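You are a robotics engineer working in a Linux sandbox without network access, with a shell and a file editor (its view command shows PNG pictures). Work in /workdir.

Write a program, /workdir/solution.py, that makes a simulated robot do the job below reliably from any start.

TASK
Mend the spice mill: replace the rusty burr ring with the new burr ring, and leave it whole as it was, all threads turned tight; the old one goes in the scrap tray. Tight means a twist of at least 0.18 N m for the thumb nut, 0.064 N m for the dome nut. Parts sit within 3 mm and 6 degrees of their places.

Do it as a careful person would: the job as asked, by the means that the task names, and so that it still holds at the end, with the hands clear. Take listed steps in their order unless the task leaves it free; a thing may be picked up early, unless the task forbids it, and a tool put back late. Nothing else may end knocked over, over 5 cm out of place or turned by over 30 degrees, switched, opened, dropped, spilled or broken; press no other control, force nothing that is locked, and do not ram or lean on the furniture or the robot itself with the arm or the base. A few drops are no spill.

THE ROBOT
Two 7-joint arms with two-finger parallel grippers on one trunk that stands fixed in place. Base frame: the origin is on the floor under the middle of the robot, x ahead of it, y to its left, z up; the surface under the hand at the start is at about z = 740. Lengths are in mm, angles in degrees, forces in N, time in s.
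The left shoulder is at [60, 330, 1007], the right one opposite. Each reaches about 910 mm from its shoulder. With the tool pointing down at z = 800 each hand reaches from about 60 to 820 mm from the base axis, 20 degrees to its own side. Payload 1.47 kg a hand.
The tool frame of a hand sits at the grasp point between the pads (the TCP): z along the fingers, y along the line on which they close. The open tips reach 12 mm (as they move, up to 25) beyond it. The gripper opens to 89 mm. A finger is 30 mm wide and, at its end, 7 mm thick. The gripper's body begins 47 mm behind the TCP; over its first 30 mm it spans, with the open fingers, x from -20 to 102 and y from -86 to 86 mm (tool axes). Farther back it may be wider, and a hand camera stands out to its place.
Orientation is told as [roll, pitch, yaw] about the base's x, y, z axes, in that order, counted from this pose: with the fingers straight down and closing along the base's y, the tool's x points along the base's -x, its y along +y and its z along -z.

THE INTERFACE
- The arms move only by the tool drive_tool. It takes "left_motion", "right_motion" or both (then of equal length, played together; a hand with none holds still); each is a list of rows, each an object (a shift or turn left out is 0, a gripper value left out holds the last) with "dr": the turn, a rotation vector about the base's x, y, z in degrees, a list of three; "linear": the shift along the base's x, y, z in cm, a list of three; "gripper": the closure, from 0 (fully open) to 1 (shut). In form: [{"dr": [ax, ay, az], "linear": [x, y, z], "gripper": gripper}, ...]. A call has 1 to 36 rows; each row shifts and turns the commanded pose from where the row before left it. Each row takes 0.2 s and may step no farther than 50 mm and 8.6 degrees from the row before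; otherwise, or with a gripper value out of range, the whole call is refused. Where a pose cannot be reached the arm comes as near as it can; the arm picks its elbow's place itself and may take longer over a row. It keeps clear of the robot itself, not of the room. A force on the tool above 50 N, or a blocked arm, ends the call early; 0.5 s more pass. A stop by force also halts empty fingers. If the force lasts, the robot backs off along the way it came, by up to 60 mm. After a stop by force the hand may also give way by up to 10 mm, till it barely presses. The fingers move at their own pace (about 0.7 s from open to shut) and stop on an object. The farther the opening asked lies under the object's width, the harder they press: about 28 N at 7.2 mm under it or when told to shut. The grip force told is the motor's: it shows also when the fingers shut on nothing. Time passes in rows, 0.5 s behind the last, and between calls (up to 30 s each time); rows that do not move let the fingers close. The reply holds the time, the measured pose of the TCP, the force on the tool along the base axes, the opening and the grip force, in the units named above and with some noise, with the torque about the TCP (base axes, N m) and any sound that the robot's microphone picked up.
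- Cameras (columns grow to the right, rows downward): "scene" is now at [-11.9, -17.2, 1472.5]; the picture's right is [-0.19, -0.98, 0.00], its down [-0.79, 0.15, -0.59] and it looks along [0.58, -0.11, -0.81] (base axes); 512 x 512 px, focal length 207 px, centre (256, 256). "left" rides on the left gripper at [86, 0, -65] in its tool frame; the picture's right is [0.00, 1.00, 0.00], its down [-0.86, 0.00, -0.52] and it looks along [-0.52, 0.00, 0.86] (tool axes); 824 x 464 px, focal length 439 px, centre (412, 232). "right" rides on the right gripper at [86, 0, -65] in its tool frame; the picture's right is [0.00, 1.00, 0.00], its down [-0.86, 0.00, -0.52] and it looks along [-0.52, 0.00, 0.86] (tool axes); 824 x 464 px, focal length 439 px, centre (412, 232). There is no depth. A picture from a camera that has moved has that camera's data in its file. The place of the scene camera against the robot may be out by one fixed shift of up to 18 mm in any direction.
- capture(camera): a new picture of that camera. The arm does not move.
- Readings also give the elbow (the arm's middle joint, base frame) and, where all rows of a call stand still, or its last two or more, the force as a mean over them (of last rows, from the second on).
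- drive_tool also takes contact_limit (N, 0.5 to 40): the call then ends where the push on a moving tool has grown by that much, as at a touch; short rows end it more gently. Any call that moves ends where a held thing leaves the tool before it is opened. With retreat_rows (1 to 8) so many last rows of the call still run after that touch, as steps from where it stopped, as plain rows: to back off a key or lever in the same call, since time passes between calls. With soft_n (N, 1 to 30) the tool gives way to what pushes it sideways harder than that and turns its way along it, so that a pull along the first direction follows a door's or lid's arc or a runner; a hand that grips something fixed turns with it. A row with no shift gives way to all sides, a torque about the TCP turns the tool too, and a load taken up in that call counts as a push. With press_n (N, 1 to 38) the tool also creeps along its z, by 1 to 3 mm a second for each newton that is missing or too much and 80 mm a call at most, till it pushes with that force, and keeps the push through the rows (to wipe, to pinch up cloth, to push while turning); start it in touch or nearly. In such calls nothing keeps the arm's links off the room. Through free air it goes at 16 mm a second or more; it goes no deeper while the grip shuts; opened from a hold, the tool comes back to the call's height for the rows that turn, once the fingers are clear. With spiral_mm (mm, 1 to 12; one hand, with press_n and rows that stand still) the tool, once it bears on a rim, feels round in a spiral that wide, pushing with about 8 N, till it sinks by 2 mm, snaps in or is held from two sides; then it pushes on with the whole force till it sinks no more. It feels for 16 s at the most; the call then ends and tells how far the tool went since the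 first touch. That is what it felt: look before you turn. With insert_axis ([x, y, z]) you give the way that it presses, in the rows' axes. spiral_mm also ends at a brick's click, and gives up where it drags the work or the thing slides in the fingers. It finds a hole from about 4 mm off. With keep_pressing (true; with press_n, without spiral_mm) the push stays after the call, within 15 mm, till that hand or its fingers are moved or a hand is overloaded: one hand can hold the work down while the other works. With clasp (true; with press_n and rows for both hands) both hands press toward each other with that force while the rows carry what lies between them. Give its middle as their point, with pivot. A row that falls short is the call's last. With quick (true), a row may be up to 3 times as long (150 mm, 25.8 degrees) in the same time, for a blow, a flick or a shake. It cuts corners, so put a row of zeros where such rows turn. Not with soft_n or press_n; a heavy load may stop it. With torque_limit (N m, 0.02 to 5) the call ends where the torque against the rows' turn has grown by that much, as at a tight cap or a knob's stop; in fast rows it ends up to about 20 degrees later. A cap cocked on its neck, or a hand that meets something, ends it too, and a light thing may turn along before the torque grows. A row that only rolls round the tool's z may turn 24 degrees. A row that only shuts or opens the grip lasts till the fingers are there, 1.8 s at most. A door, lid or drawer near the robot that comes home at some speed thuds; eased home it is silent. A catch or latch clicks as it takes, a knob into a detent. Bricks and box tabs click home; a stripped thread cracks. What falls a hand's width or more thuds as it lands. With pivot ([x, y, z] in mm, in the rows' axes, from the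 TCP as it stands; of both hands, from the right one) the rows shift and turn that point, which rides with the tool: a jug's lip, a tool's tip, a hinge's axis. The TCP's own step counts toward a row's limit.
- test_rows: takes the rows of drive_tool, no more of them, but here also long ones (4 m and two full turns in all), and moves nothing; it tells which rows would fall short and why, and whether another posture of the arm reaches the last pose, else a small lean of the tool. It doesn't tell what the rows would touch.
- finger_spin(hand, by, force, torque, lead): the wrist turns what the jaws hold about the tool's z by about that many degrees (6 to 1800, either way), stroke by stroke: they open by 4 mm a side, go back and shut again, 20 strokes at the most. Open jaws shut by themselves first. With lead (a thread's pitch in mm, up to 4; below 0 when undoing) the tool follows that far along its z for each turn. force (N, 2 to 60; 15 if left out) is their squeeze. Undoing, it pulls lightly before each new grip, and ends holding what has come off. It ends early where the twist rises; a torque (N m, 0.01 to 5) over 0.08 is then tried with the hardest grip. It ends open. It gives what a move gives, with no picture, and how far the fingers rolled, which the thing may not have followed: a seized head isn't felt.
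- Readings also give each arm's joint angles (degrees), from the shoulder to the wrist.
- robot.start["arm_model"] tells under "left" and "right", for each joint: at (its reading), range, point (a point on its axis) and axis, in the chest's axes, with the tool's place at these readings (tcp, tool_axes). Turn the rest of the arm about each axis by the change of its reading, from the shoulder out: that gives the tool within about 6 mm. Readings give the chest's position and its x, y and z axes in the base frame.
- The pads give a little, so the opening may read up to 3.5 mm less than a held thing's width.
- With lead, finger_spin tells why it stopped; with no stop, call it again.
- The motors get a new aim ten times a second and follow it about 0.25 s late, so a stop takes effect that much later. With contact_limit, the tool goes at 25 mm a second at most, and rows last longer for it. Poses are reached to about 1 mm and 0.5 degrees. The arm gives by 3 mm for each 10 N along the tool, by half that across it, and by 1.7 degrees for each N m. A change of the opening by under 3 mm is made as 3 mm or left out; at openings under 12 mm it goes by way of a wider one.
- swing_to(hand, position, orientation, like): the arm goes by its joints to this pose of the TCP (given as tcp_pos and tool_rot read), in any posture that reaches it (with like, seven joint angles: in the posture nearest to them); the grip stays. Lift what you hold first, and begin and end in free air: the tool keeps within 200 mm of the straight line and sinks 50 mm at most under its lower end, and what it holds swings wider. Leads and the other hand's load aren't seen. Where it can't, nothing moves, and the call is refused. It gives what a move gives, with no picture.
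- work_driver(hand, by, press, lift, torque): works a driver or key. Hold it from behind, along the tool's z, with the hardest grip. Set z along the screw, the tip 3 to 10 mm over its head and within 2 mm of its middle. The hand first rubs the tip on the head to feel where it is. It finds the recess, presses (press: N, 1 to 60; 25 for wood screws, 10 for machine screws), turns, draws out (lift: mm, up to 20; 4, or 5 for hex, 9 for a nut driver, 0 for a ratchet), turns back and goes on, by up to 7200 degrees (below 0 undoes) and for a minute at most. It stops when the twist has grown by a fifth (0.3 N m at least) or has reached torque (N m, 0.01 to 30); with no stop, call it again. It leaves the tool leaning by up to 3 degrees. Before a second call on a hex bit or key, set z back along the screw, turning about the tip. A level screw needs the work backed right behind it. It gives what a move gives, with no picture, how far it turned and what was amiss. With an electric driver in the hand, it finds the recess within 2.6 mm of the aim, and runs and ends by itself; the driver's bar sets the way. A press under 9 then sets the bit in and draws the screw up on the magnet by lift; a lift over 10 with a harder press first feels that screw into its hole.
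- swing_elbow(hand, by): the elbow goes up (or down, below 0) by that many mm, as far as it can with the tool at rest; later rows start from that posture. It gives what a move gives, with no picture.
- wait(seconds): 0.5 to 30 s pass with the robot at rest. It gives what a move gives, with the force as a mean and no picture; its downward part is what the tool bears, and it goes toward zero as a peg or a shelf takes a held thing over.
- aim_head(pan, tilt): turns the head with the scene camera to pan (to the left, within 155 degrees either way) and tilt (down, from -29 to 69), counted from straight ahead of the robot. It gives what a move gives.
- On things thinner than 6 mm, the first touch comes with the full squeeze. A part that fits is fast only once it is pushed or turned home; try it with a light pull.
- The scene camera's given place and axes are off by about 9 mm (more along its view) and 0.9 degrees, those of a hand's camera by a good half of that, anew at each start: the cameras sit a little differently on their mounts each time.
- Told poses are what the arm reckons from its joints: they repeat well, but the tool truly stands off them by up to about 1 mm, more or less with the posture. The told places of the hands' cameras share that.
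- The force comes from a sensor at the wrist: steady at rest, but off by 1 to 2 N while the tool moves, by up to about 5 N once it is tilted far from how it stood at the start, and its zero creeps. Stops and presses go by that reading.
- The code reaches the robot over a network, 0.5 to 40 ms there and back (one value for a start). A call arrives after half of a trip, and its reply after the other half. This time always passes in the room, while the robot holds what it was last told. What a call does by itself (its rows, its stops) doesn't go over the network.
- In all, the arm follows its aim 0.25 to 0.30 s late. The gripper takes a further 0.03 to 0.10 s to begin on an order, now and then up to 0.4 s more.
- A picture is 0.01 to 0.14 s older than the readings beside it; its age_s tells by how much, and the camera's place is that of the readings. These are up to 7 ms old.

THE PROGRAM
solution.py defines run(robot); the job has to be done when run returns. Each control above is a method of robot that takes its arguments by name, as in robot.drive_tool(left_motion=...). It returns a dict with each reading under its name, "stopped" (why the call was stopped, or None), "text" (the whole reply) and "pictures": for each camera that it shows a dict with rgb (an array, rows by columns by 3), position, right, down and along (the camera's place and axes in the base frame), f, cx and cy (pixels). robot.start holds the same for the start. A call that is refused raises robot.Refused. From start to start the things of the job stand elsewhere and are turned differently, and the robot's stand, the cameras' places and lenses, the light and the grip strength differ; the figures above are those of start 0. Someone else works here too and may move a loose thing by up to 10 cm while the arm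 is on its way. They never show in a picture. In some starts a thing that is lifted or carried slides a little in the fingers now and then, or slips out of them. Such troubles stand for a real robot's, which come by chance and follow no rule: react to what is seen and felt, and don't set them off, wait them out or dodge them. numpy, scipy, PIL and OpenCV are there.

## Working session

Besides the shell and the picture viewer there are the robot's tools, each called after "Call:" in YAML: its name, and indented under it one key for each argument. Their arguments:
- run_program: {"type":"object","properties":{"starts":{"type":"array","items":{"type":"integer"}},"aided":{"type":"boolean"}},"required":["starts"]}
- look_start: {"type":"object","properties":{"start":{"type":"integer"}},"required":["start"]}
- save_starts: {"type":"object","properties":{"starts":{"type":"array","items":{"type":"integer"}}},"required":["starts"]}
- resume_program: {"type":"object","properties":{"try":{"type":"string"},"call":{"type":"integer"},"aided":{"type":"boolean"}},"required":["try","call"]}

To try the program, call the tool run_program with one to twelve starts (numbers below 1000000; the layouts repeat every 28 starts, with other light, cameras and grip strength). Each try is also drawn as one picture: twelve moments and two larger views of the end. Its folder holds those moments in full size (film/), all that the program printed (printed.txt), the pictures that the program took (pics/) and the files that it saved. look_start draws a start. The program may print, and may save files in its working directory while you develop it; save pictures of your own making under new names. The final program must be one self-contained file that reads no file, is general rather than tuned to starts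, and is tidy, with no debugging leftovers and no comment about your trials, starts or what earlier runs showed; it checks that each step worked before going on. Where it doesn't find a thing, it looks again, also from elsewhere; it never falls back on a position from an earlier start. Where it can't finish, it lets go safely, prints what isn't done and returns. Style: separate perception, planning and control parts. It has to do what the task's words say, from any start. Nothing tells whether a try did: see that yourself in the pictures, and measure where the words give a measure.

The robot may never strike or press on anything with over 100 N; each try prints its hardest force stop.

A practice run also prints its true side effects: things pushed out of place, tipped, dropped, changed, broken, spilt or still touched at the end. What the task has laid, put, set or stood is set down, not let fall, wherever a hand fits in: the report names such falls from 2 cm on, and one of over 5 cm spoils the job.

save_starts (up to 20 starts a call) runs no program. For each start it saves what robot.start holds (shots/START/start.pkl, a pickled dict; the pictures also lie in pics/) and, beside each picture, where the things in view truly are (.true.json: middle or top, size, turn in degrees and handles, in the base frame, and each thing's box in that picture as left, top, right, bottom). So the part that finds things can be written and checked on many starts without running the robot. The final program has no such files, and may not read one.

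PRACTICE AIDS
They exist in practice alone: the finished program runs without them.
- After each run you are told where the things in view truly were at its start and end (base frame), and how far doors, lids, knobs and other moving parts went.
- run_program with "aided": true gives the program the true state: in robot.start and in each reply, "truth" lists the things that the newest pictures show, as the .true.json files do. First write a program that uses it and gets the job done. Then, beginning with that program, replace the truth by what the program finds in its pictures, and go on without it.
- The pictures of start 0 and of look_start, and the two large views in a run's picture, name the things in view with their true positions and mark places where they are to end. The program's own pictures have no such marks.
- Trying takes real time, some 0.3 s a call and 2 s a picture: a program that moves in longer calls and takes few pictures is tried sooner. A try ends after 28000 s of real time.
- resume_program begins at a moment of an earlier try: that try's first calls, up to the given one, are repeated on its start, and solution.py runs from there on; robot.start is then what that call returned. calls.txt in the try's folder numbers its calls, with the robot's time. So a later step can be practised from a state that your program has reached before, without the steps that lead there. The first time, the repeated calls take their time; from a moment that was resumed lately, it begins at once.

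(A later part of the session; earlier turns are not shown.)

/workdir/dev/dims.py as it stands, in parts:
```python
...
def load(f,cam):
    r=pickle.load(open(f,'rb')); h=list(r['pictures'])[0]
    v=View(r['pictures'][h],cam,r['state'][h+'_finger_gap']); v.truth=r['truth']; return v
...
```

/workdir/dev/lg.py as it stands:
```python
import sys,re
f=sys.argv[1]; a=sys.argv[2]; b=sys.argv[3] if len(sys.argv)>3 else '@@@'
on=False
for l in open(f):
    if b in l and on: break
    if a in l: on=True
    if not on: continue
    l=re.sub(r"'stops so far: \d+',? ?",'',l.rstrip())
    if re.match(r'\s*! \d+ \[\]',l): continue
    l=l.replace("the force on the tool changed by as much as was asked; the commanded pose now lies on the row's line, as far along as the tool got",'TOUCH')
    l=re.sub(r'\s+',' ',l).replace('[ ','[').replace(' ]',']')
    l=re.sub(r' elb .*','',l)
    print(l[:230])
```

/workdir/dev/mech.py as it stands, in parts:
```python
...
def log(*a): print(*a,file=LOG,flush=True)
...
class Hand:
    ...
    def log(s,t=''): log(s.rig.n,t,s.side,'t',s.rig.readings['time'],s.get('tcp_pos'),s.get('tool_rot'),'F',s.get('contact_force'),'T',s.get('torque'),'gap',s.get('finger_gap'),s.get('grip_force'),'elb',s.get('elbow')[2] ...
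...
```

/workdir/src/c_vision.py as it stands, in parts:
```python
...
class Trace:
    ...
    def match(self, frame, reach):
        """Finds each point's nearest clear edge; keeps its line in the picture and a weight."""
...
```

View /workdir/dev/v.png

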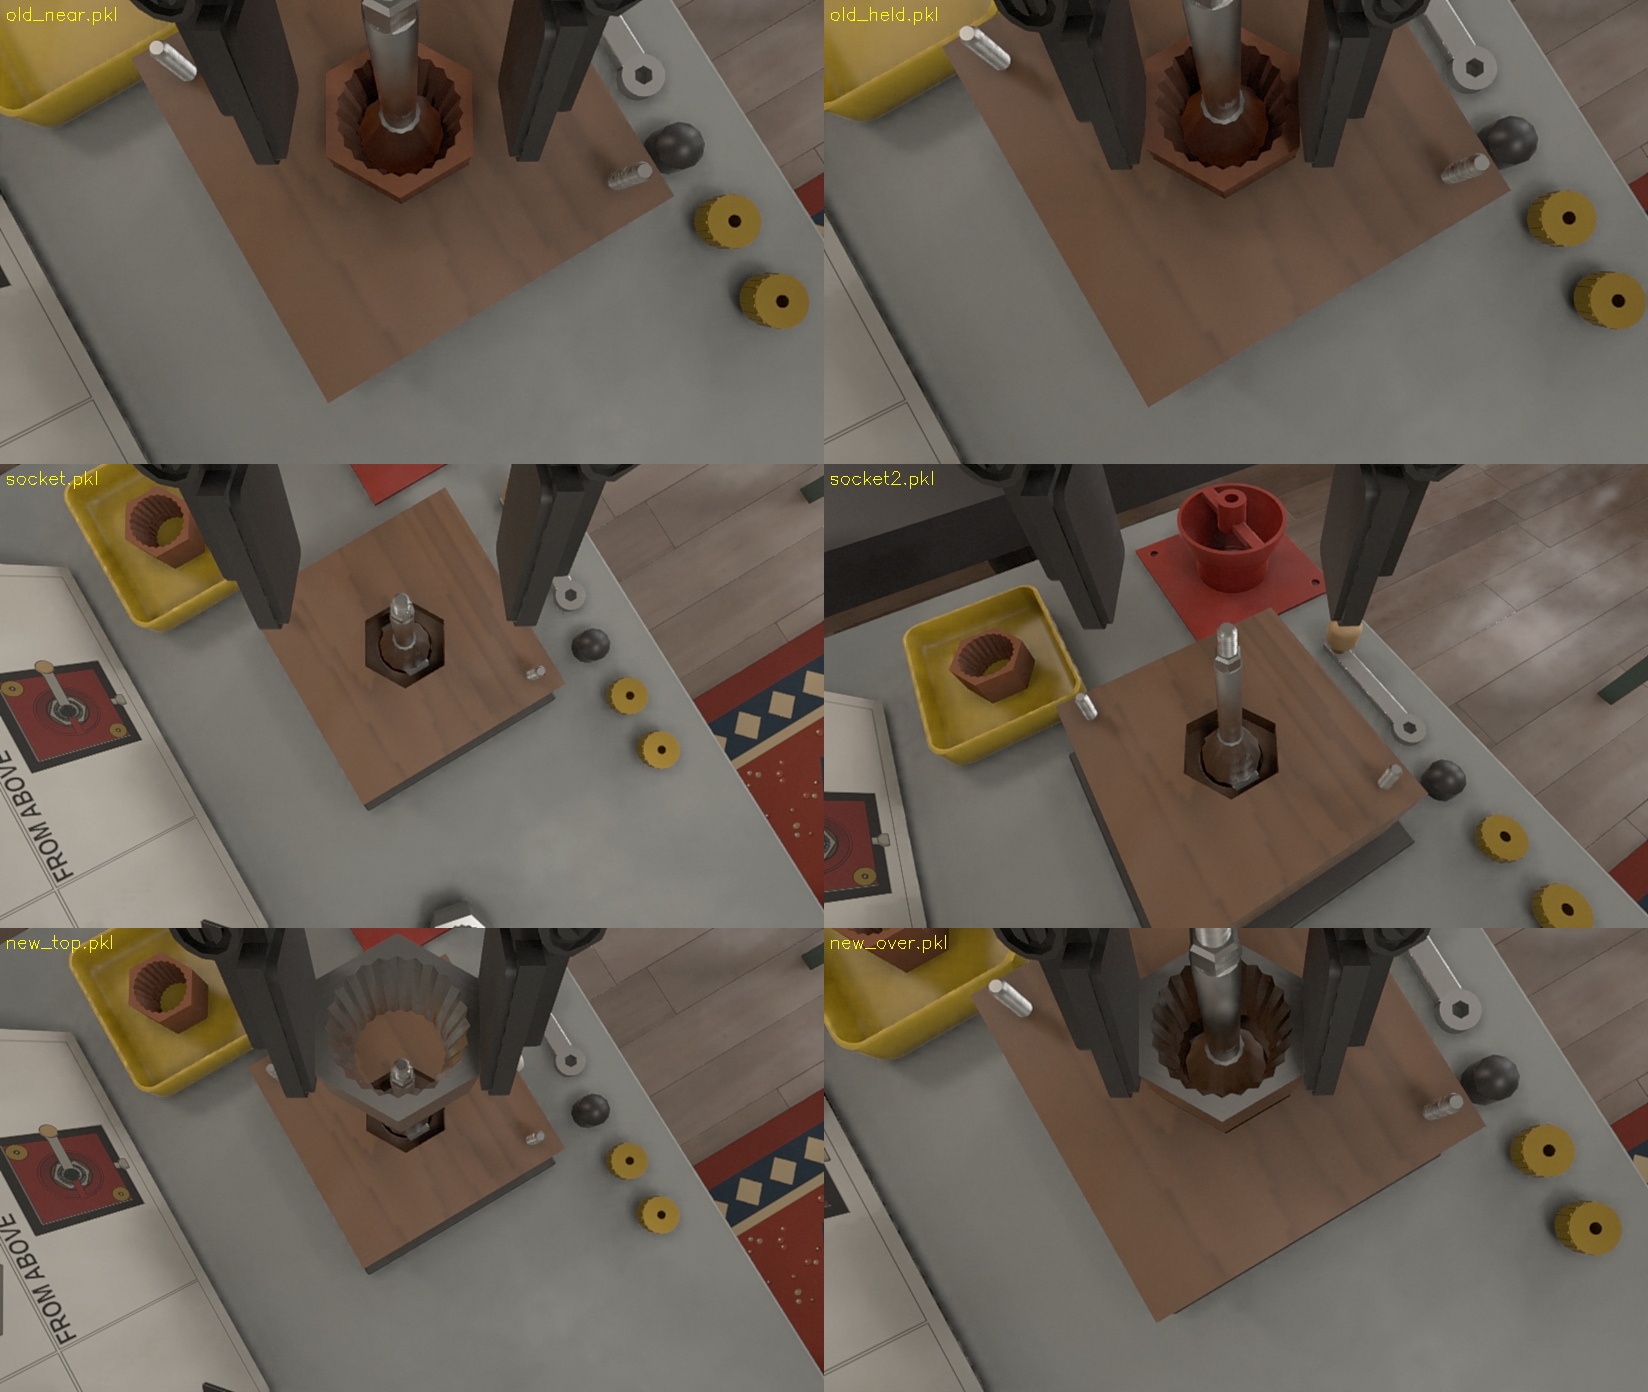

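```bash
cd /workdir; python - <<'E'
import pickle,glob,os,re
import numpy as np
np.set_printoptions(suppress=True,precision=0,linewidth=200)
for s in (41,):
    L=[]
    for p in glob.glob(f'runs/016_start{s}/*.pkl'):
        r=pickle.load(open(p,'rb')); st=r['state']; h='right' if 'knob' in p else 'left'
        L.append((st['time'],os.path.basename(p)[:-4],np.array(st[h+'_tcp_pos']),np.array(st[h+'_tool_rot'][1:]),np.array(st[h+'_joint angles']),np.array(st[h+'_elbow'])))
    for l in sorted(L,key=lambda x:x[0]):
        if not re.search('_in|held|stuck|done|near|mid',l[1]): print(*l[1:])
for s in (13,10,23,41,38,51,12,24):
    seen={}
    L=[pickle.load(open(p,'rb')) for p in glob.glob(f'runs/016_start{s}/*.pkl')]
    for r in sorted(L,key=lambda r:r['state']['time']):
        for t in r['truth']:
            if 'centre' in t and any(k in t['name'] for k in('tray','new burr','box','mill','leaf','beaker')):
                c=np.array(t['centre']); q=seen.setdefault(t['name'],[])
                if not any(np.linalg.norm(c-x[1])<3 for x in q) and c[2]<880 and not('new' in t['name'] and c[2]>760): q.append((r['state']['time'],c))
    print(s,{k[:12]:[(round(a),b[:2].tolist()) for a,b in v] for k,v in seen.items() if len(v)>1})
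r=pickle.load(open('shots/0/start.pkl','rb'))
import json
for j in r['arm_model']['left'].items(): print(j[0],np.round(j[1],2).tolist())
E
```

```text
cal0 [555.  20. 985.] [ 0. 13.] [  57.   25.  -33.   85.   14.   74. -144.] [ 173.  207. 1253.]
cal1 [555.  20. 975.] [  0. 103.] [ 69.  30. -48.  86.  22.  74. -59.] [ 160.  181. 1245.]
cal2 [556.  20. 980.] [ 30. 118.] [ 75.  10. -49. 115.  40.  39. -62.] [ 120.  258. 1290.]
cal3 [555.  20. 975.] [  -0. -167.] [ 76.  36. -61.  85.  31.  78.  26.] [ 151.  155. 1230.]
cal4 [555.  21. 975.] [  0. -92.] [ 81.  44. -73.  84.  42.  83.  95.] [ 142.  126. 1208.]
knob17 [408.  -5. 959.] [-60.  20.] [  27.  -15.   19.  147. -114.   21.  -47.] [  27. -327. 1303.]
dome_off [555.  21. 962.] [ 0. 13.] [  55.   25.  -29.   88.   12.   70. -143.] [ 175.  209. 1254.]
crank_pre [525.  20. 958.] [  -0. -180.] [ 82.  30. -61.  95.  28.  72.  16.] [ 128.  168. 1248.]
crank_off [525.  19. 949.] [   0. -180.] [ 82.  30. -60.  96.  28.  70.  16.] [ 130.  169. 1247.]
thumb_pre0 [607.  72. 885.] [   0. -175.] [ 64.  43. -53.  88.  36.  68.   9.] [ 194.  149. 1201.]
thumb_off0 [607.  72. 884.] [   0. -175.] [ 66.  44. -56.  88.  38.  68.   8.] [ 191.  142. 1197.]
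thumb_pre1 [503. -31. 884.] [-0.  5.] [  62.   26.  -26.   99.   13.   58. -144.] [ 161.  191. 1250.]
thumb_off1 [502. -32. 884.] [-0.  5.] [  60.   26.  -24.  100.   12.   57. -143.] [ 163.  194. 1251.]
hop_pre [556.  21. 948.] [   0. -180.] [ 73.  34. -55.  89.  28.  72.  15.] [ 155.  162. 1234.]
hop_off [ 555.   19. 1002.] [   0. -180.] [ 72.  32. -55.  82.  26.  80.  17.] [ 156.  172. 1241.]
old_pre [553.  21. 964.] [ 28. 150.] [ 145.  -15. -111.  121.  -31.   28.   24.] [ 166.  344. 1285.]
old_off [552.  22. 974.] [ 28. 150.] [ 138.  -20. -102.  119.  -37.   32.   28.] [ 175.  364. 1280.]
tray [383. -80. 862.] [ 28. 150.] [110.  14. -57. 138.  -8.   9.  34.] [  68.  224. 1285.]
socket [553.  21. 967.] [ 28. 150.] [ 138.  -22. -102.  119.  -43.   33.   32.] [ 185.  373. 1274.]
socket2 [555.  20. 950.] [  0. 150.] [ 165.  -39. -115.   88.  -36.   76.   24.] [ 268.  336. 1219.]
new_table [736. -42. 985.] [ 27. 137.] [175. -72. -91.  55. -79.  72.   9.] [ 343.  301. 1095.]
new_top [743. -45. 971.] [ 28. 137.] [175. -74. -91.  55. -81.  71.   8.] [ 346.  301. 1086.]
new_over [552.  20. 873.] [ 28. 150.] [140. -68. -92. 120. -94.  60.  56.] [ 300.  466. 1118.]
hop_table [374. 125. 861.] [  -0. -180.] [120. -61. -78. 140. -62.  75.  79.] [ 230.  521. 1160.]
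hop_top [ 555.   20. 1002.] [   0. -180.] [161. -52. -94.  80. -52.  93.  61.] [ 299.  355. 1183.]
hop_over [555.  20. 951.] [  0. 180.] [160. -55. -96.  86. -55.  87.  63.] [ 307.  366. 1169.]
thumb0_table [659. 146. 808.] [  0. -90.] [ 157.  -60. -118.   83.  -54.   70.  134.] [ 323.  393. 1131.]
thumb0_over [607.  72. 875.] [  0. -95.] [ 160.  -53. -112.   87.  -50.   75.  138.] [ 308.  371. 1166.]
13 {'treat beaker': [(5, [895.0, 20.0]), (5, [895.0, -70.0]), (5, [895.0, -160.0])]}
10 {'treat beaker': [(8, [945.0, 170.0]), (8, [945.0, 80.0]), (8, [945.0, -10.0])]}
23 {'treat beaker': [(6, [945.0, 120.0]), (14, [945.0, 30.0]), (14, [945.0, -60.0])]}
41 {'treat beaker': [(6, [895.0, 20.0]), (6, [895.0, -70.0]), (6, [895.0, -160.0])]}
38 {'treat beaker': [(6, [945.0, 170.0]), (6, [945.0, 80.0]), (6, [945.0, -10.0])]}
51 {'treat beaker': [(6, [945.0, 120.0]), (6, [945.0, 30.0]), (6, [945.0, -60.0])]}
12 {'treat beaker': [(7, [945.0, 120.0]), (7, [945.0, 30.0]), (7, [945.0, -60.0])]}
24 {'treat beaker': [(7, [895.0, 120.0]), (7, [895.0, 30.0]), (7, [895.0, -60.0])]}
at [35.87, -12.87, 1.65, 107.25, 0.34, 85.6, -142.51]
range [[-175.0, 175.0], [-116.0, 118.0], [-175.0, 175.0], [-3.0, 181.0], [-175.0, 175.0], [-95.0, 178.0], [-175.0, 175.0]]
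point [[60.0, 330.0, 0.0], [60.0, 330.0, 0.0], [7.1, 368.2, 285.6], [47.7, 337.0, 297.3], [323.2, 125.4, 348.4], [323.2, 125.4, 348.4], [383.6, 79.2, 251.4]]
axis [[0.0, 0.0, -1.0], [0.59, 0.81, 0.0], [0.18, -0.13, -0.97], [0.61, 0.79, 0.01], [-0.79, 0.61, 0.08], [0.61, 0.79, 0.0], [-0.0, -0.0, 1.0]]Traceback (most recent call last):
  File "<stdin>", line 22, in <module>
    return _wrapfunc(a, 'round', decimals=decimals, out=out)
    return _wrapit(obj, method, *args, **kwds)
    result = getattr(arr, method)(*args, **kwds)
numpy._core._exceptions._UFuncOutputCastingError: Cannot cast ufunc 'multiply' output from dtype('float64') to dtype('bool') with casting rule 'same_kind'
```

```bash
cd /workdir; cat dev/lay2.py | head -20; python dev/lay2.py | cut -c1-150; cat shots/0/pics/000_scene.true.json | python -c "
import json,sys
for t in json.load(sys.stdin): print(str(t)[:260])" 2>&1 | head -30
```

```text
import pickle, json, glob, numpy as np
for s in range(28):
    st=pickle.load(open(f'shots/{s}/start.pkl','rb'))
    th={}
    for f in glob.glob(f'shots/{s}/pics/*.true.json'):
        for t in json.load(open(f))['things']:
            if 'centre' in t: th[t['name']]=t
    m=np.array(th['hopper']['centre'][:2])
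    def r(n):
        if n not in th: return None
        return (np.array(th[n]['centre'][:2])-m).astype(int).tolist(), th[n]['yaw']
    print(s,m,th['hopper']['yaw'],'crank',r('crank handle'),'new',r('new burr ring'),'tray',r('scrap tray'),'leaf',r('mill leaflet'), set(th)-{'hopper','crank handle','new burr ring','scrap tray','mill leaflet','burr spindle','dome nut','rusty burr ring','spice drawer','spice mill box','thumb nut'})
0 [555. -30.] -180.0 crank ([-42, 0], -180.0) new ([173, -19], -87.0) tray ([-186, -109], 180.0) leaf ([20, -278], -180.0) set()
1 [555.  20.] -180.0 crank ([-42, 0], -180.0) new ([262, 15], 94.0) tray ([-171, -13], 175.0) leaf ([20, -279], -180.0) set()
2 [555. 170.] -180.0 crank ([-42, 0], -180.0) new ([26, -134], 9.0) tray ([-180, -69], -180.0) leaf ([20, -279], -180.0) set()
3 [605.  20.] -180.0 crank ([-42, 0], -180.0) new ([133, 49], 30.0) tray ([-191, -12], -167.0) leaf None set()
4 [655. -30.] -180.0 crank ([-42, 0], -180.0) new ([157, -42], 75.0) tray ([-195, -58], 176.0) leaf None set()
5 [605. 170.] -180.0 crank ([-42, 0], -180.0) new ([-143, -14], 101.0) tray ([-195, -115], 176.0) leaf ([20, -278], -180.0) set()
6 [605.  20.] -180.0 crank ([-42, 0], -180.0) new ([216, 54], 166.0) tray ([-188, -79], -169.0) leaf None set()
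7 [605. -30.] -180.0 crank ([-42, 0], -180.0) new ([222, -39], 149.0) tray ([-164, -41], 176.0) leaf None set()
8 [655. 170.] -180.0 crank ([-42, 0], -180.0) new ([170, -90], -12.0) tray ([-197, -42], -176.0) leaf ([-40, -281], 180.0) set()
9 [555.  20.] -180.0 crank ([-42, 0], -180.0) new ([127, -101], -16.0) tray ([-176, -40], -153.0) leaf ([20, -279], -180.0) set()
10 [605. 170.] -180.0 crank ([-42, 0], -180.0) new ([163, -42], -129.0) tray ([-193, -90], -162.0) leaf ([20, -279], -180.0) set()
11 [655. -30.] -180.0 crank ([-42, 0], -180.0) new ([138, 123], 115.0) tray ([-178, -92], -154.0) leaf ([20, -278], -180.0) set()
12 [605. 120.] -180.0 crank ([-42, 0], -180.0) new ([156, 30], -111.0) tray ([-167, -34], -169.0) leaf ([20, -278], -180.0) set()
13 [555.  20.] -180.0 crank ([-42, 0], -180.0) new ([191, -68], 47.0) tray ([-169, -101], 180.0) leaf ([20, -278], -180.0) set()
14 [605.  20.] -180.0 crank ([-42, 0], -180.0) new ([158, 11], -88.0) tray ([-182, -71], 160.0) leaf ([20, -278], -180.0) set()
15 [505. 170.] -180.0 crank ([-42, 0], -180.0) new ([212, 64], -28.0) tray ([-187, -37], 168.0) leaf ([20, -278], -180.0) set()
16 [705. 170.] -180.0 crank ([-42, 0], -180.0) new ([155, 25], -179.0) tray ([-189, -96], -169.0) leaf ([20, -278], -180.0) set()
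17 [605. 120.] -180.0 crank ([-42, 0], -180.0) new ([4, 152], 59.0) tray ([-167, -76], -89.0) leaf ([53, -266], 180.0) set()
18 [655. 120.] -180.0 crank ([-42, 0], -180.0) new ([-147, -22], 99.0) tray ([-180, -120], -180.0) leaf ([20, -279], -180.0) set()
19 [655. -30.] -180.0 crank ([-42, 0], -180.0) new ([-207, -2], -150.0) tray ([-194, -106], 176.0) leaf ([20, -279], -180.0) set()
20 [555.  20.] -180.0 crank ([-42, 0], -180.0) new ([138, -111], 80.0) tray ([-167, -32], -170.0) leaf ([37, -281], 180.0) set()
21 [555. 120.] -180.0 crank ([-42, 0], -180.0) new ([127, -128], -106.0) tray ([-193, -68], 171.0) leaf ([20, -278], -180.0) set()
22 [505.  70.] -180.0 crank ([-42, 0], -180.0) new ([168, -99], 39.0) tray ([-176, -34], 171.0) leaf ([62, -260], -179.0) set()
23 [605. 120.] -180.0 crank ([-42, 0], -180.0) new ([150, 2], -137.0) tray ([-177, -31], 176.0) leaf ([20, -279], -180.0) set()
24 [555. 120.] -180.0 crank ([-42, 0], -180.0) new ([237, -19], 6.0) tray ([-164, -26], 179.0) leaf ([20, -278], -180.0) set()
25 [555. 170.] -180.0 crank ([-42, 0], -180.0) new ([155, 70], -68.0) tray ([-179, -75], -161.0) leaf ([20, -278], -180.0) set()
26 [655.  70.] -180.0 crank ([-42, 0], -180.0) new ([-6, -125], 75.0) tray ([-179, -60], 150.0) leaf ([20, -278], -180.0) set()
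27 [555.  20.] -180.0 crank ([-42, 0], -180.0) new ([223, 9], 161.0) tray ([-180, -58], -180.0) leaf ([20, -278], -180.0) set()
time_s
things
```

```bash
cd /workdir; python dev/lg.py runs/016_start24/log.txt '== thumb on 0' '== thumb on 1' | sed 's/move left //; s/left t//' | cut -c1-150 | awk 'NR<16 || /tq|stopp/ || /stroke 2[4-9]/' ; python dev/lg.py runs/016_start24/log.txt '== dome on' | cut -c1-170 | grep -v "spindle \[\|crank handle" | head -60
```

```text
== thumb on 0
203 t 517.8 [659.1 244.3 807.5] [-0.2 -0.3 -90.1] F [-0.6 -0.3 -0.4] T [0.02 -0.08 0.02] gap 35.5 0.1
206 t 519.5 [659.2 244.9 775.8] [-0.1 -0.3 -90.1] F [-0.4 -0.2 -0.3] T [0.02 -0.06 0.02] gap 35.5 0.0
 ! 207 ["stopped in row 3 (left hand): TOUCH"]
207 t 520.9 [659.8 244.5 770.5] [-0.1 -0.3 -90.1] F [-0.2 -0.4 0.2] T [0.02 -0.04 0.02] gap 35.5 0.1
208 grip  522.4 [659.8 244.6 770.4] [0. -0.3 -90.1] F [-0.1 -0.4 -0.1] T [0.03 -0.04 0.02] gap 24.0 27.8
209 t 526.4 [606.5 172.3 874.9] [0.2 0. -95.] F [-0.5 -0.3 -0.5] T [0.02 -0.08 0.03] gap 24.0 27.5
 thumb nut [606.0, 173.0, 852.0] yaw -118.0 tilt 0 [845.0, 859.0]
 thumb nut [700.0, 245.0, 747.0] yaw -152.0 tilt 0 [740.0, 754.0]
 ! 212 ["stopped in row 12 (left hand): TOUCH"]
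212 t 530.1 [606.4 172.2 862.5] [0.1 0. -95.] F [-1.3 0. 0.4] T [0. -0.01 0.03] gap 24.0 27.5
 thumb nut [607.0, 173.0, 839.0] yaw -118.0 tilt 0 [832.0, 846.0]
 thumb nut [700.0, 245.0, 747.0] yaw -152.0 tilt 0 [740.0, 754.0]
o go 1.5
216 stroke 0  534.8 [606.1 172.4 862.2] [-0.2 -0.1 -174.8] F [-4. 1.6 1.4] T [0.04 0.01 0.06] gap 24.0 17.3
288 stroke 24  663.1 [605.9 172.3 857.7] [-0.2 -0.2 -174.6] F [-3.7 1. 1.1] T [0.09 -0.01 0.05] gap 24.0 16.9
291 stroke 25  668.0 [606.2 172.6 857.5] [-0.1 0. -174.3] F [-1. 1.8 0.2] T [0.04 -0.01 0.02] gap 25.3 17.8
294 stroke 26  673.3 [605.5 172.3 857.2] [-0.3 0.1 -174.8] F [-3. 0.3 0.8] T [0.01 0.06 0.05] gap 25.9 17.9
 ! 297 ['stopped in row 3 (left hand): the torque grew by the amount asked; the commanded pose is now the measured one']
297 stroke 27  677.7 [606.3 172.2 857.1] [0.1 0.2 -123.8] F [-1.1 -0.6 0.4] T [0.04 -0.08 -0.03] gap 25.6 17.9
tq -123.6 [0.01, -0.01, -0.01]
tq -125.9 [-0.02, -0.03, -0.03]
tq -128.8 [0.02, -0.04, -0.02]
tq -131.0 [-0.04, -0.04, -0.04]
tq -133.6 [-0.04, -0.04, -0.04]
tq -135.9 [-0.01, 0.0, 0.02]
tq -138.6 [0.0, 0.01, 0.03]
tq -140.9 [0.08, 0.06, 0.02]
tq -143.6 [0.03, -0.08, 0.02]
tq -145.8 [0.08, 0.08, -0.03]
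tq -148.5 [0.09, 0.01, 0.16]
tq -150.8 [0.14, 0.14, 0.05]
tq -153.4 [0.19, 0.2, 0.03]
tq -155.8 [0.05, 0.09, 0.07]
== dome on
 ! 548 ['stops so far: 1, the hardest at 50 N']
548 move left t 1012.3 [618.1 244.2 809.] [0.2 0.2 -89.6] F [0. -1. 0.7] T [0.1 -0.01 0.02] gap 36.5 0.0
 ! 549 ['stops so far: 1, the hardest at 50 N']
 ! 551 ['stops so far: 1, the hardest at 50 N']
551 move left t 1014.0 [618. 244. 776.7] [0.1 0.2 -89.6] F [0.2 -0.8 0.3] T [0.06 0.02 0.02] gap 36.5 0.0
 ! 552 ['stops so far: 1, the hardest at 50 N']
552 move left t 1015.2 [617.5 244.4 769.1] [0.2 0.2 -89.6] F [0.4 -0.7 0.7] T [0.06 0.05 0.02] gap 36.5 0.1
 ! 553 ['stops so far: 1, the hardest at 50 N']
553 grip left t 1016.7 [617.5 244.4 768.9] [0.2 0.2 -89.6] F [0.5 -0.9 0.7] T [0.08 0.05 0.02] gap 22.7 27.4
 ! 554 ['stops so far: 1, the hardest at 50 N']
554 move left t 1020.6 [555.5 119.4 949.8] [0.1 0.1 -67.9] F [0.2 -0.7 0.8] T [0.05 0.02 0.03] gap 22.7 27.4
 ! 555 ['stops so far: 1, the hardest at 50 N']
 dome nut [556.0, 119.0, 931.0] yaw -5.0 tilt 0 [921.0, 941.0]
 ! 557 ['stops so far: 1, the hardest at 50 N', "stopped in row 11 (left hand): TOUCH"]
557 move left t 1024.2 [555.4 120. 940.8] [0. 0.2 -67.9] F [0. -0.6 0.8] T [0.09 0.04 0.01] gap 22.7 27.0
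 dome nut [555.0, 120.0, 922.0] yaw -5.0 tilt 0 [912.0, 932.0]
left to go 5.7999999999999545
 ! 558 ['stops so far: 1, the hardest at 50 N']
 ! 560 ['the left tool went since the first touch: [-0.7, 1.0, -5.3]', 'stops so far: 1, the hardest at 50 N', 'stopped in row 3 (left hand): it sank and bears again, or 
560 spiral left t 1027.9 [554.9 120.8 935.8] [-0.1 0.2 -67.9] F [0.2 -0.7 1.] T [0.08 0.02 0.02] gap 23.0 27.7
 dome nut [555.0, 121.0, 917.0] yaw -4.0 tilt 0 [907.0, 927.0]
left to go 0.7999999999999545
 ! 561 ['stops so far: 1, the hardest at 50 N']
 ! 563 ['stops so far: 1, the hardest at 50 N']
 ! 564 ['stops so far: 1, the hardest at 50 N']
564 stroke 0 left t 1034.2 [554.9 120.5 935.3] [0.2 0.1 22.] F [0.1 -1.4 -1.4] T [0.1 0.02 0.03] gap 23.0 16.8
 dome nut [555.0, 121.0, 916.0] yaw 86.0 tilt 0 [906.0, 926.0]
 ! 565 ['stops so far: 1, the hardest at 50 N']
 ! 566 ['stops so far: 1, the hardest at 50 N']
 ! 567 ['stops so far: 1, the hardest at 50 N']
567 stroke 1 left t 1045.2 [555. 120.8 934.3] [0.2 -0.1 22.] F [0.5 -0.9 0.7] T [0.04 0. 0.03] gap 23.0 18.5
 ! 568 ['stops so far: 1, the hardest at 50 N']
 ! 569 ['stops so far: 1, the hardest at 50 N']
 ! 570 ['stops so far: 1, the hardest at 50 N']
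570 stroke 2 left t 1056.3 [555. 120.9 933.2] [-0.1 -0.1 22.2] F [0.4 -1. 0.5] T [0.06 0. 0.03] gap 23.0 18.2
 ! 571 ['stops so far: 1, the hardest at 50 N']
 ! 572 ['stops so far: 1, the hardest at 50 N']
 ! 573 ['stops so far: 1, the hardest at 50 N']
573 stroke 3 left t 1067.0 [555.1 120.5 932.7] [0. -0.2 22.3] F [0.2 -0.5 0.4] T [0.02 -0.01 0.01] gap 23.0 18.1
 ! 574 ['stops so far: 1, the hardest at 50 N']
 ! 575 ['stops so far: 1, the hardest at 50 N']
 ! 576 ['stops so far: 1, the hardest at 50 N']
576 stroke 4 left t 1077.2 [554.5 120.6 932.5] [0. -0.3 22.2] F [0.3 -0.8 -0.5] T [0.06 0.01 0.02] gap 23.0 18.8
 dome nut [555.0, 121.0, 914.0] yaw 87.0 tilt 0 [904.0, 924.0]
 ! 577 ['stops so far: 1, the hardest at 50 N']
 ! 578 ['stops so far: 1, the hardest at 50 N']
 ! 579 ['stops so far: 1, the hardest at 50 N']
579 stroke 5 left t 1086.9 [555.1 120.7 931.] [0.1 -0.2 22.1] F [0.5 -1. 0.5] T [0.05 -0.02 0.04] gap 22.7 17.1
 ! 580 ['stops so far: 1, the hardest at 50 N']
 ! 581 ['stops so far: 1, the hardest at 50 N']
 ! 582 ['stops so far: 1, the hardest at 50 N']
582 stroke 6 left t 1096.5 [555.1 120.4 929.9] [0.1 -0.1 21.9] F [-0.1 -0.8 0.5] T [0.03 -0.01 0.04] gap 22.7 17.9
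 ! 583 ['stops so far: 1, the hardest at 50 N']
 ! 584 ['stops so far: 1, the hardest at 50 N']
 ! 585 ['stops so far: 1, the hardest at 50 N', 'stopped in row 16 (left hand): the torque grew by the amount asked; the commanded pose is now the measured one']
585 stroke 7 left t 1105.6 [554.7 120.8 929.1] [-0.1 -0.4 69.3] F [-0.6 -1. 0.2] T [0.03 -0.04 0.02] gap 23.0 18.2
 dome nut [555.0, 121.0, 911.0] yaw 47.0 tilt 0 [901.0, 921.0]
 ! 586 ['stops so far: 1, the hardest at 50 N']
586 grip left t 1106.9 [554.7 120.8 929.1] [-0.1 -0.4 69.3] F [-0.3 -0.8 0.3] T [0.06 -0.01 0.03] gap 22.7 27.3
```

```bash
cd /workdir; for s in 24 13 10; do echo == $s; python - $s <<'E'
import sys,re
L=open(f'runs/016_start{sys.argv[1]}/log.txt').read().split('\n')
out=[]
for i,l in enumerate(L):
    if l.startswith('=='): 
        if out: print(' '.join(out)); out=[]
        sec=l
    if l.startswith('tq'):
        if not out: out=[sec]
        m=re.match(r'tq (\S+) (\[.*?\]) ?(\[.*?\])?',l)
        ys=[]
        for k in L[i+1:i+6]:
            if k.startswith('tq') or k.startswith('=='): break
            q=re.search(r'(thumb nut|dome nut|spindle) \[(\S+), (\S+), .*yaw (\S+)',k)
            if q: ys.append(q.group(4).replace('.0',''))
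        T=eval(m.group(2))
        out.append(f"{float(m.group(1)):.0f}:{'/'.join(ys)}:{sum(T)/3:.2f}±{(max(T)-min(T))/2:.2f}"+(re.sub(r'\s+',' ',m.group(3)) if m.group(3) else ''))
print(' '.join(out))
E
done
```

```text
== 24
== thumb on 0 -124:-112/-152:-0.00±0.01 -126:-114/-152:-0.03±0.00 -129:-115/-152:-0.01±0.03 -131:-115/-152:-0.04±0.00 -134:-114/-152:-0.04±0.00 -136:-115/-152:0.00±0.01 -139:-117/-152:0.01±0.01 -141:-119/-152:0.05±0.03 -144:-121/-152:-0.01±0.06 -146:-123/-152:0.04±0.06 -148:-126/-152:0.09±0.07 -151:-128/-152:0.11±0.05 -153:-130/-152:0.14±0.09 -156:-132/-152:0.07±0.02
== thumb on 1 65:-134/22:0.01±0.01 63:-134/19:0.01±0.01 60:-134/17:0.02±0.01 58:-134/15:0.01±0.03 55:-134/13:0.02±0.04 53:-134/13:0.04±0.02 50:-134/13:0.02±0.04 48:-134/13:-0.02±0.04 45:-134/13:-0.05±0.05 43:-134/13:-0.06±0.00 40:-134/13:-0.05±0.04 38:-134/13:-0.07±0.03 36:-134/13:0.01±0.04 33:-134/11:0.12±0.06
== dome on 69:-179/47:0.04±0.01[ 0.6 -0.71 0.31] 67:179/44:0.03±0.00[ 0.35 -0.79 0.33] 64:176/42:0.02±0.00[ 0.31 -0.83 0.31] 62:174/39:0.04±0.00[ 0.29 -0.74 0.31] 59:174/37:0.04±0.00[ 0.26 -0.76 0.32] 57:174/34:0.03±0.01[ 0.23 -0.77 0.34] 54:174/32:0.04±0.00[ 0.24 -0.71 0.34] 52:174/29:0.04±0.01[ 0.19 -0.71 0.35] 49:174/27:0.04±0.02[ 0.34 -0.75 1.16] 47:174/24:0.04±0.01[ 0.29 -0.72 1.01] 44:174/22:0.04±0.01[ 0.2 -0.78 0.79] 42:174/19:0.03±0.01[ 0.32 -1.09 0.96] 39:174/17:0.05±0.00[ 0.47 -0.72 0.95] 37:174/14:0.03±0.01[ 0.3 -0.68 0.79]
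== 13
== thumb on 1 52:76/29:0.00±0.00 50:76/27:0.02±0.00 47:76/24:-0.01±0.00 44:76/22:0.02±0.01 42:76/19:0.02±0.04 40:76/17:0.06±0.03 37:76/14:0.02±0.08 35:76/12:0.04±0.02 32:76/10:0.06±0.04 30:76/8:-0.01±0.01 27:76/5:0.10±0.06 25:76/3:0.05±0.02 22:76/1:0.16±0.08 20:76/-1:0.17±0.09
== dome on -148:-173/9:0.01±0.01[1.13 0.14 0.49] -151:-176/6:0.02±0.01[1.07 0.16 0.47] -153:-178/4:0.01±0.01[1.08 0.16 0.48] -156:179/1:0.00±0.00[1.09 0.14 0.52] -158:177/-1:0.01±0.01[1.12 0.07 0.58] -160:175/-3:0.00±0.00[1.11 0.08 0.55] -163:172/-6:0.01±0.00[1.11 0.09 0.57] -166:169/-9:0.02±0.01[1.15 0.11 0.55] -168:167/-11:0.02±0.00[1.13 0.11 0.57] -171:164/-14:0.04±0.01[1.12 0.11 0.56] -173:163/-16:0.03±0.01[1.19 0.12 0.56] -176:162/-19:0.02±0.00[1.15 0.08 0.56] -178:160/-21:0.03±0.00[1.18 0.11 0.54] -181:157/-24:0.03±0.00[1.19 0.07 0.58]
== 10
== thumb on 1 11:-113/22:-0.02±0.03 9:-113/20:-0.02±0.02 6:-113/20:-0.05±0.01 4:-113/20:-0.07±0.01 1:-113/21:-0.07±0.01 -1:-113/20:-0.04±0.01 -4:-113/18:-0.02±0.07 -6:-113/16:-0.04±0.06 -9:-113/14:0.05±0.03 -11:-113/11:0.07±0.08 -14:-113/9:0.09±0.05 -16:-113/7:0.03±0.02 -19:-113/5:0.05±0.06 -21:-113/3:0.10±0.11
== dome on -183:-41/155:-0.01±0.00[-1.2 -0.31 -0.98] -186:-43/152:-0.02±0.00[-1.19 -0.33 -1.01] -188:-46/150:-0.02±0.00[-1.26 -0.32 -1.03] -191:-49/147:-0.01±0.00[-1.28 -0.3 -1.08] -193:-51/145:-0.02±0.00[-1.26 -0.34 -1.1 ] -195:-53/142:-0.00±0.01[-1.24 -0.37 -1.09] -198:-56/139:0.00±0.00[-1.2 -0.39 -1.1 ] -200:-58/137:-0.01±0.00[-1.18 -0.41 -1.08] -203:-61/135:0.01±0.01[-1.18 -0.41 -1.01] -206:-64/132:-0.01±0.00[-1.2 -0.43 -1.04] -208:-66/130:-0.01±0.01[-1.13 -0.48 -1.04] -211:-68/127:-0.02±0.01[-1.12 -0.49 -1.04] -213:-71/125:-0.02±0.01[-1.1 -0.43 -1.07] -215:-73/122:-0.01±0.00[-1.13 -0.44 -1.07]
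```

```bash
cd /workdir; ls runs; for r in runs/01[0-3]_start0; do echo == $r $(wc -l < $r/printed.txt); done; cat dev/e10.py | head -30; grep -c . runs/011_start0/printed.txt
```

```text
003_start0
004_start0
005_start0
006_start0
007_start0
008_start0
009_start0
010_start0
011_start0
012_start0
013_start0
014_start1
014_start16
014_start17
014_start22
014_start26
014_start4
015_start12
016_start10
016_start12
016_start13
016_start23
016_start24
016_start38
016_start41
016_start51
== runs/010_start0 138
== runs/011_start0 48
== runs/012_start0 77
== runs/013_start0 215
def curve(a,robot,step,n,stop,name):
    for i in range(n):
        a.drive([{'dr':[0,0,step]},{},{}]); e=extra(a.last)
        t=[t for t in things(a.last) if t['name'] in name]
        print('yaw %.1f Tz %.2f'%(a.get('tool_rot')[2],a.get('torque')[2]),a.get('contact_force'),[x['yaw'] for x in t],e)
        if abs(a.get('torque')[2])>stop: break
def run(robot):
    a,b=begin(robot)
    m=np.array([555,-30,0.])
    b.go(m+[-250,-150,1050]); a.last=b.last
    p=m+[-52,-52,0]
    a.go(p+[0,0,1000],[0,0,80],grip=0.6); a.go(p+[0,0,875]); a.go(p+[0,0,856],step=5); a.snap('a'); a.grip(1.0)
    curve(a,robot,1.5,8,1,['thumb nut'])
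    curve(a,robot,-2,36,0.9,['thumb nut'])
    curve(a,robot,2,10,0.9,['thumb nut'])
    a.grip(0.6); a.go(p+[0,0,1050]); a.go(m+[50,150,1050],[0,0,180])
    b.last=a.last
    rp=[0,-35,0]; off=rot_of(rp)@[0,0,8]; k=m+[-82,0,920]-off
    b.go(k+[0,0,100],rp,grip=0.5); b.go(k,step=10); b.grip(0.85); b.snap('r'); print(b.last['text'])
    a.last=b.last
    a.go(m+[0,0,1000],[0,0,240],grip=0.6); a.go(m+[0,0,929],step=10); a.snap('b'); a.grip(1.0); a.snap('sc','scene')
    curve(a,robot,1.5,14,1,['dome nut','burr spindle','crank handle'])
    curve(a,robot,-2,50,0.7,['dome nut','burr spindle','crank handle'])
    curve(a,robot,2,15,0.7,['dome nut','burr spindle','crank handle'])
    a.grip(0.6)
    turn(a,-120); print(a.last['text']); turn(a,240); print(a.last['text'])
48
```

```bash
cd /workdir; grep '^yaw' runs/010_start0/printed.txt | sed -E 's/yaw (\S+) Tz (\S+) \[.*\] \[(.*)\] \[(.*)\]/\1:\2:\3\4/; s/\.0,//g; s/\.0$//' | cut -c1-60 | tr '\n' '|' | cut -c1-4000; echo; cat dev/e11.py | head -12;  cut -c1-120 runs/011_start0/printed.txt | tr '\n' '|' | cut -c1-3500
```

```text
SH={'left':np.array([60,330,1007.]),'right':np.array([60,-330,1007.])}
def reach_ok(h,p,rpy):
    R=rot_of(rpy); w=p-247*R[:,2]-SH[h]; a=w@R[:,2]; r=np.linalg.norm(w-a*R[:,2])
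    return 648.7-np.hypot(r-76,a)
def clamp(h,p,rpy):
    p=np.array(p,float)
    while reach_ok(h,p,rpy)<15:
        d=SH[h]-p; d[2]=0; p+=5*d/np.linalg.norm(d)
    return p
def run(robot):
    import time,os
    t0=time.time(); print('wall',t0,os.getcwd(),os.path.exists('/workdir/dev/base.py'),os.cpu_count())
go t 446.2 p [ 554.8  -29.4 1000.8] r [ -0.1   0.  179.9] F [ 0.6  0.  -0.1] T [0.01 0.09 0.  ] gap 44.8 0.0 j7 35.9 Non|go t 448.1 p [555.1 -30.7 934.9] r [  0.    0.  179.9] F [ 0.1 -0.1 -0.1] T [0.03 0.01 0.  ] gap 44.8 0.0 j7 35.9 None|grip t 449.8 p [554.3 -30.5 935. ] r [ -0.1  -0.1 179.8] F [ 0.3 -0.2 -0.1] T [0.05 0.09 0.  ] gap 24.0 16.8 j7 35.9 Non|go t 451.8 p [ 555.6  -30.  1000.5] r [ -0.1  -0.1 179.8] F [ 0.3 -0.3 -0.4] T [ 0.04  0.05 -0.01] gap 24.0 16.1 j7 35.9|go t 453.5 p [685.9  65.  999.6] r [  0.1   0.1 179.9] F [ 0.3 -0.1  0. ] T [ 0.02  0.04 -0.01] gap 24.0 16.9 j7 22.5 No|go t 455.3 p [696.1  69.8 791.5] r [  0.1   0.2 179.9] F [ 0.3 -0.3  0.6] T [0.05 0.04 0.  ] gap 24.0 16.8 j7 21.2 None|go t 458.7 p [694.6  69.1 767.9] r [  0.1   0.1 179.9] F [ 0.4 -0.6  0.4] T [ 0.1   0.08 -0.01] gap 24.0 16.9 j7 21.3 st|grip t 459.7 p [693.6  69.1 768.2] r [  0.1   0.1 179.8] F [ 0.3 -0.3 -0.1] T [0.04 0.05 0.  ] gap 40.0 0.1 j7 21.3 None|go t 460.4 p [695.   70.9 798. ] r [  0.   -0.1 179.9] F [ 0.4 -0.2 -1. ] T [0.05 0.06 0.  ] gap 40.0 0.0 j7 21.2 None|go t 462.2 p [694.3  70.  984.6] r [  0.1   0.2 179.9] F [ 0.2 -0.3  0.1] T [ 0.05  0.03 -0.01] gap 40.0 0.2 j7 21.8 Non|go t 465.1 p [555.7 -29.3 959.5] r [  0.2   0.1 -89.9] F [0.3 0.1 0. ] T [ 0.01  0.05 -0.01] gap 40.0 0.2 j7 122.3 None|go t 468.1 p [554.2 -31.1 958.9] r [  -0.3    0.1 -179.9] F [0.7 0.1 0.2] T [ 0.    0.11 -0.01] gap 40.0 0.1 j7 36.9 Non|go t 471.2 p [555.4 -29.5 961.1] r [ 0.1 -0.3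 89.9] F [ 0.3 -0.5 -0.5] T [ 0.07  0.04 -0.01] gap 40.0 0.0 j7 -49.3 None|go t 474.2 p [555.6 -29.5 959.7] r [ 0.1  0.1 -0.2] F [ 0.3 -0.1  0. ] T [0.03 0.04 0.  ] gap 40.0 0.1 j7 -134.7 None|go t 477.1 p [554.4 -30.2 900.6] r [0.1 0.1 0. ] F [ 0.3 -0.4  0.3] T [ 0.06  0.04 -0.01] gap 40.0 0.1 j7 -134.1 None|grip t 478.3 p [554.5 -30.2 900.6] r [0.1 0.1 0. ] F [ 0.6 -0.6  0.2] T [ 0.17  0.04 -0.01] gap 22.1 27.4 j7 -134.1 None|go t 480.0 p [554.5 -29.9 929.7] r [0.1 0.2 0. ] F [ 0.5 -0.2 -3.2] T [ 0.03  0.08 -0.01] gap 22.1 28.0 j7 -134.7 None|      burr spindle [556.0, -30.0, 861.0] yaw -162.0 tilt 0 [810.0, 912.0]|      hopper [556.0, -30.0, 887.0] yaw 180.0 tilt 0 [851.0, 923.0]|      rusty burr ring [556.0, -30.0, 823.0] yaw 180.0 tilt 0 [810.0, 836.0]|go t 484.0 p [ 554.9  -29.8 1010.6] r [0.1 0.1 0. ] F [ 0.3 -0.4 -2.4] T [0.08 0.04 0.  ] gap 22.1 27.6 j7 -135.9 None|      burr spindle [556.0, -30.0, 861.0] yaw -162.0 tilt 0 [810.0, 912.0]|      hopper [556.0, -30.0, 968.0] yaw 180.0 tilt 0 [932.0, 1004.0]|go t 485.9 p [ 369.9   60.6 1009.2] r [0.1 0.1 0. ] F [ 0.6 -0.2 -2.8] T [ 0.04  0.08 -0.01] gap 22.1 28.1 j7 -145.7 Non|go t 487.5 p [369.2  58.9 840.5] r [0.1 0.1 0. ] F [ 0.3 -0.5 -3.1] T [0.08 0.06 0.  ] gap 22.1 28.0 j7 -138.3 None|go t 490.8 p [369.7  60.3 818.7] r [0.1 0.2 0. ] F [ 0.1 -0.2 -2.8] T [ 0.03  0.03 -0.01] gap 22.1 27.8 j7 -136.2 stoppe|grip t 491.7 p [369.8  60.3 818.8] r [0.1 0.2 0. ] F [ 0.4 -0.1 -0.1] T [0.01 0.07 0.  ] gap 44.5 0.1 j7 -136.2 None|go t 492.9 p [369.6  60.2 900.4] r [0.1 0.1 0. ] F [ 0.4  0.  -0.5] T [0.01 0.06 0.  ] gap 44.8 0.0 j7 -142.9 None|go t 494.0 p [ 370.6   59.8 1000.1] r [0.1 0.1 0. ] F [ 0.1 -0.1 -0.5] T [ 0.01  0.02 -0.01] gap 44.8 0.1 j7 -145.2 None|go t 495.9 p [554.9 -30.5 958.8] r [ 0.1  0.1 -0.1] F [ 0.  -0.2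 -0.5] T [0.04 0.   0.  ] gap 88.3 0.0 j7 -135.5 None|go t 499.0 p [555.  -29.8 960.5] r [ 0.  0. 90.] F [ 0.3 -0.4 -0.6] T [0.06 0.05 0.  ] gap 88.3 0.1 j7 -49.8 None|go t 502.0 p [555.1 -29.6 960.5] r [ 
```

```bash
cd /workdir; for r in runs/00[4-9]_start0 runs/01[0-3]_start0; do echo $r $(grep -c '^yaw' $r/printed.txt); done | tr '\n' ' '; f=$(grep -l '^yaw' runs/0*_start0/printed.txt | tail -1); echo $f; grep '^yaw' $f | python -c "
import sys,re
o=[]
for l in sys.stdin:
    m=re.match(r'yaw (\S+) Tz (\S+) \[(.*?)\] \[(.*?)\](.*)',l)
    o.append('%.0f:%s:%s'%(float(m.group(1)),m.group(2),m.group(4).replace('.0','').replace(', ','/')))
print(' '.join(o))"
```

```text
runs/004_start0 0 runs/005_start0 0 runs/006_start0 0 runs/007_start0 0 runs/008_start0 0 runs/009_start0 0 runs/010_start0 0 runs/011_start0 0 runs/012_start0 0 runs/013_start0 133 runs/013_start0/printed.txt
81:-0.12:-178 83:-0.07:-177 84:-0.07:-175 86:-0.02:-173 88:0.00:-172 89:-0.02:-170 90:-0.02:-169 92:-0.03:-167 90:-0.01:-169 88:-0.03:-171 86:-0.05:-173 84:0.06:-175 82:-0.07:-176 80:0.00:-176 78:-0.07:-176 76:-0.08:-176 74:-0.08:-175 72:0.07:-177 70:0.09:-179 68:0.10:180 66:0.08:178 64:0.14:176 62:0.15:174 60:0.15:173 58:0.09:171 56:0.16:169 54:0.23:167 52:0.25:166 50:0.22:164 48:0.27:162 47:0.36:161 45:0.38:159 43:0.26:158 40:0.34:157 39:0.24:157 36:0.24:156 34:0.19:156 32:0.23:156 30:0.26:155 28:0.26:155 26:0.30:155 24:0.22:155 22:0.14:154 20:0.19:154 22:-0.02:155 24:-0.04:155 26:-0.06:155 28:-0.05:155 30:0.00:155 32:-0.06:155 34:0.03:155 36:0.06:155 38:0.10:155 40:0.11:155 -119:-0.06:-172/-173/-172 -117:-0.06:-171/-173/-171 -116:-0.07:-171/-173/-171 -114:-0.08:-170/-173/-170 -113:-0.07:-169/-173/-169 -111:-0.07:-169/-173/-169 -110:-0.06:-168/-174/-168 -108:-0.07:-168/-173/-168 -107:-0.07:-167/-174/-167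 -105:-0.06:-167/-174/-167 -104:-0.06:-167/-174/-166 -102:-0.05:-166/-174/-166 -101:-0.07:-166/-174/-166 -99:-0.08:-165/-174/-165 -101:0.08:-167/-175/-167 -103:0.11:-169/-175/-169 -105:0.15:-170/-176/-171 -107:0.13:-173/-176/-173 -108:0.14:-174/-176/-174 -110:0.15:-176/-176/-176 -113:0.21:-178/-176/-178 -114:0.20:-180/-176/180 -116:0.19:179/-176/178 -118:0.19:177/-176/177 -121:0.19:175/-176/175 -122:0.20:174/-176/174 -124:0.22:172/-176/172 -126:0.25:170/-177/170 -128:0.24:169/-176/169 -130:0.25:167/-177/167 -132:0.28:165/-177/165 -135:0.24:164/-176/164 -136:0.22:163/-176/163 -138:0.21:162/-176/161 -140:0.21:160/-176/160 -142:0.22:159/-176/159 -144:0.20:158/-176/157 -147:0.18:156/-176/156 -149:0.16:154/-176/154 -150:0.11:152/-176/152 -153:0.10:150/-176/150 -155:0.08:148/-176/148 -157:0.09:146/-176/146 -159:0.04:144/-176/144 -161:0.04:141/-176/142 -163:0.11:139/-176/140 -165:0.20:138/-176/138 -166:0.33:137/-176/137 -169:0.30:137/-176/137 -170:0.25:135/-176/135 -172:0.27:133/-176/133 -174:0.28:132/-176/132 -176:0.28:131/-177/131 -178:0.29:131/-177/131 180:0.29:131/-177/130 178:0.26:130/-177/130 176:0.27:130/-177/130 174:0.25:130/-177/130 172:0.23:130/-176/130 170:0.20:130/-176/130 167:0.16:130/-176/130 166:0.17:130/-176/130 163:0.11:130/-176/130 162:0.14:130/-176/130 163:-0.17:131/-175/131 165:-0.25:132/-174/134 166:-0.23:132/-174/135 168:-0.25:133/-174/137 171:-0.23:133/-174/140 173:-0.23:133/-174/141 175:-0.21:133/-174/143 177:-0.21:133/-174/145 179:-0.20:133/-174/147 -179:-0.19:133/-174/149 -177:-0.21:133/-174/151 -175:-0.18:133/-174/153 -173:-0.17:133/-174/155 -171:-0.15:133/-175/157 -169:-0.17:133/-174/159
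```

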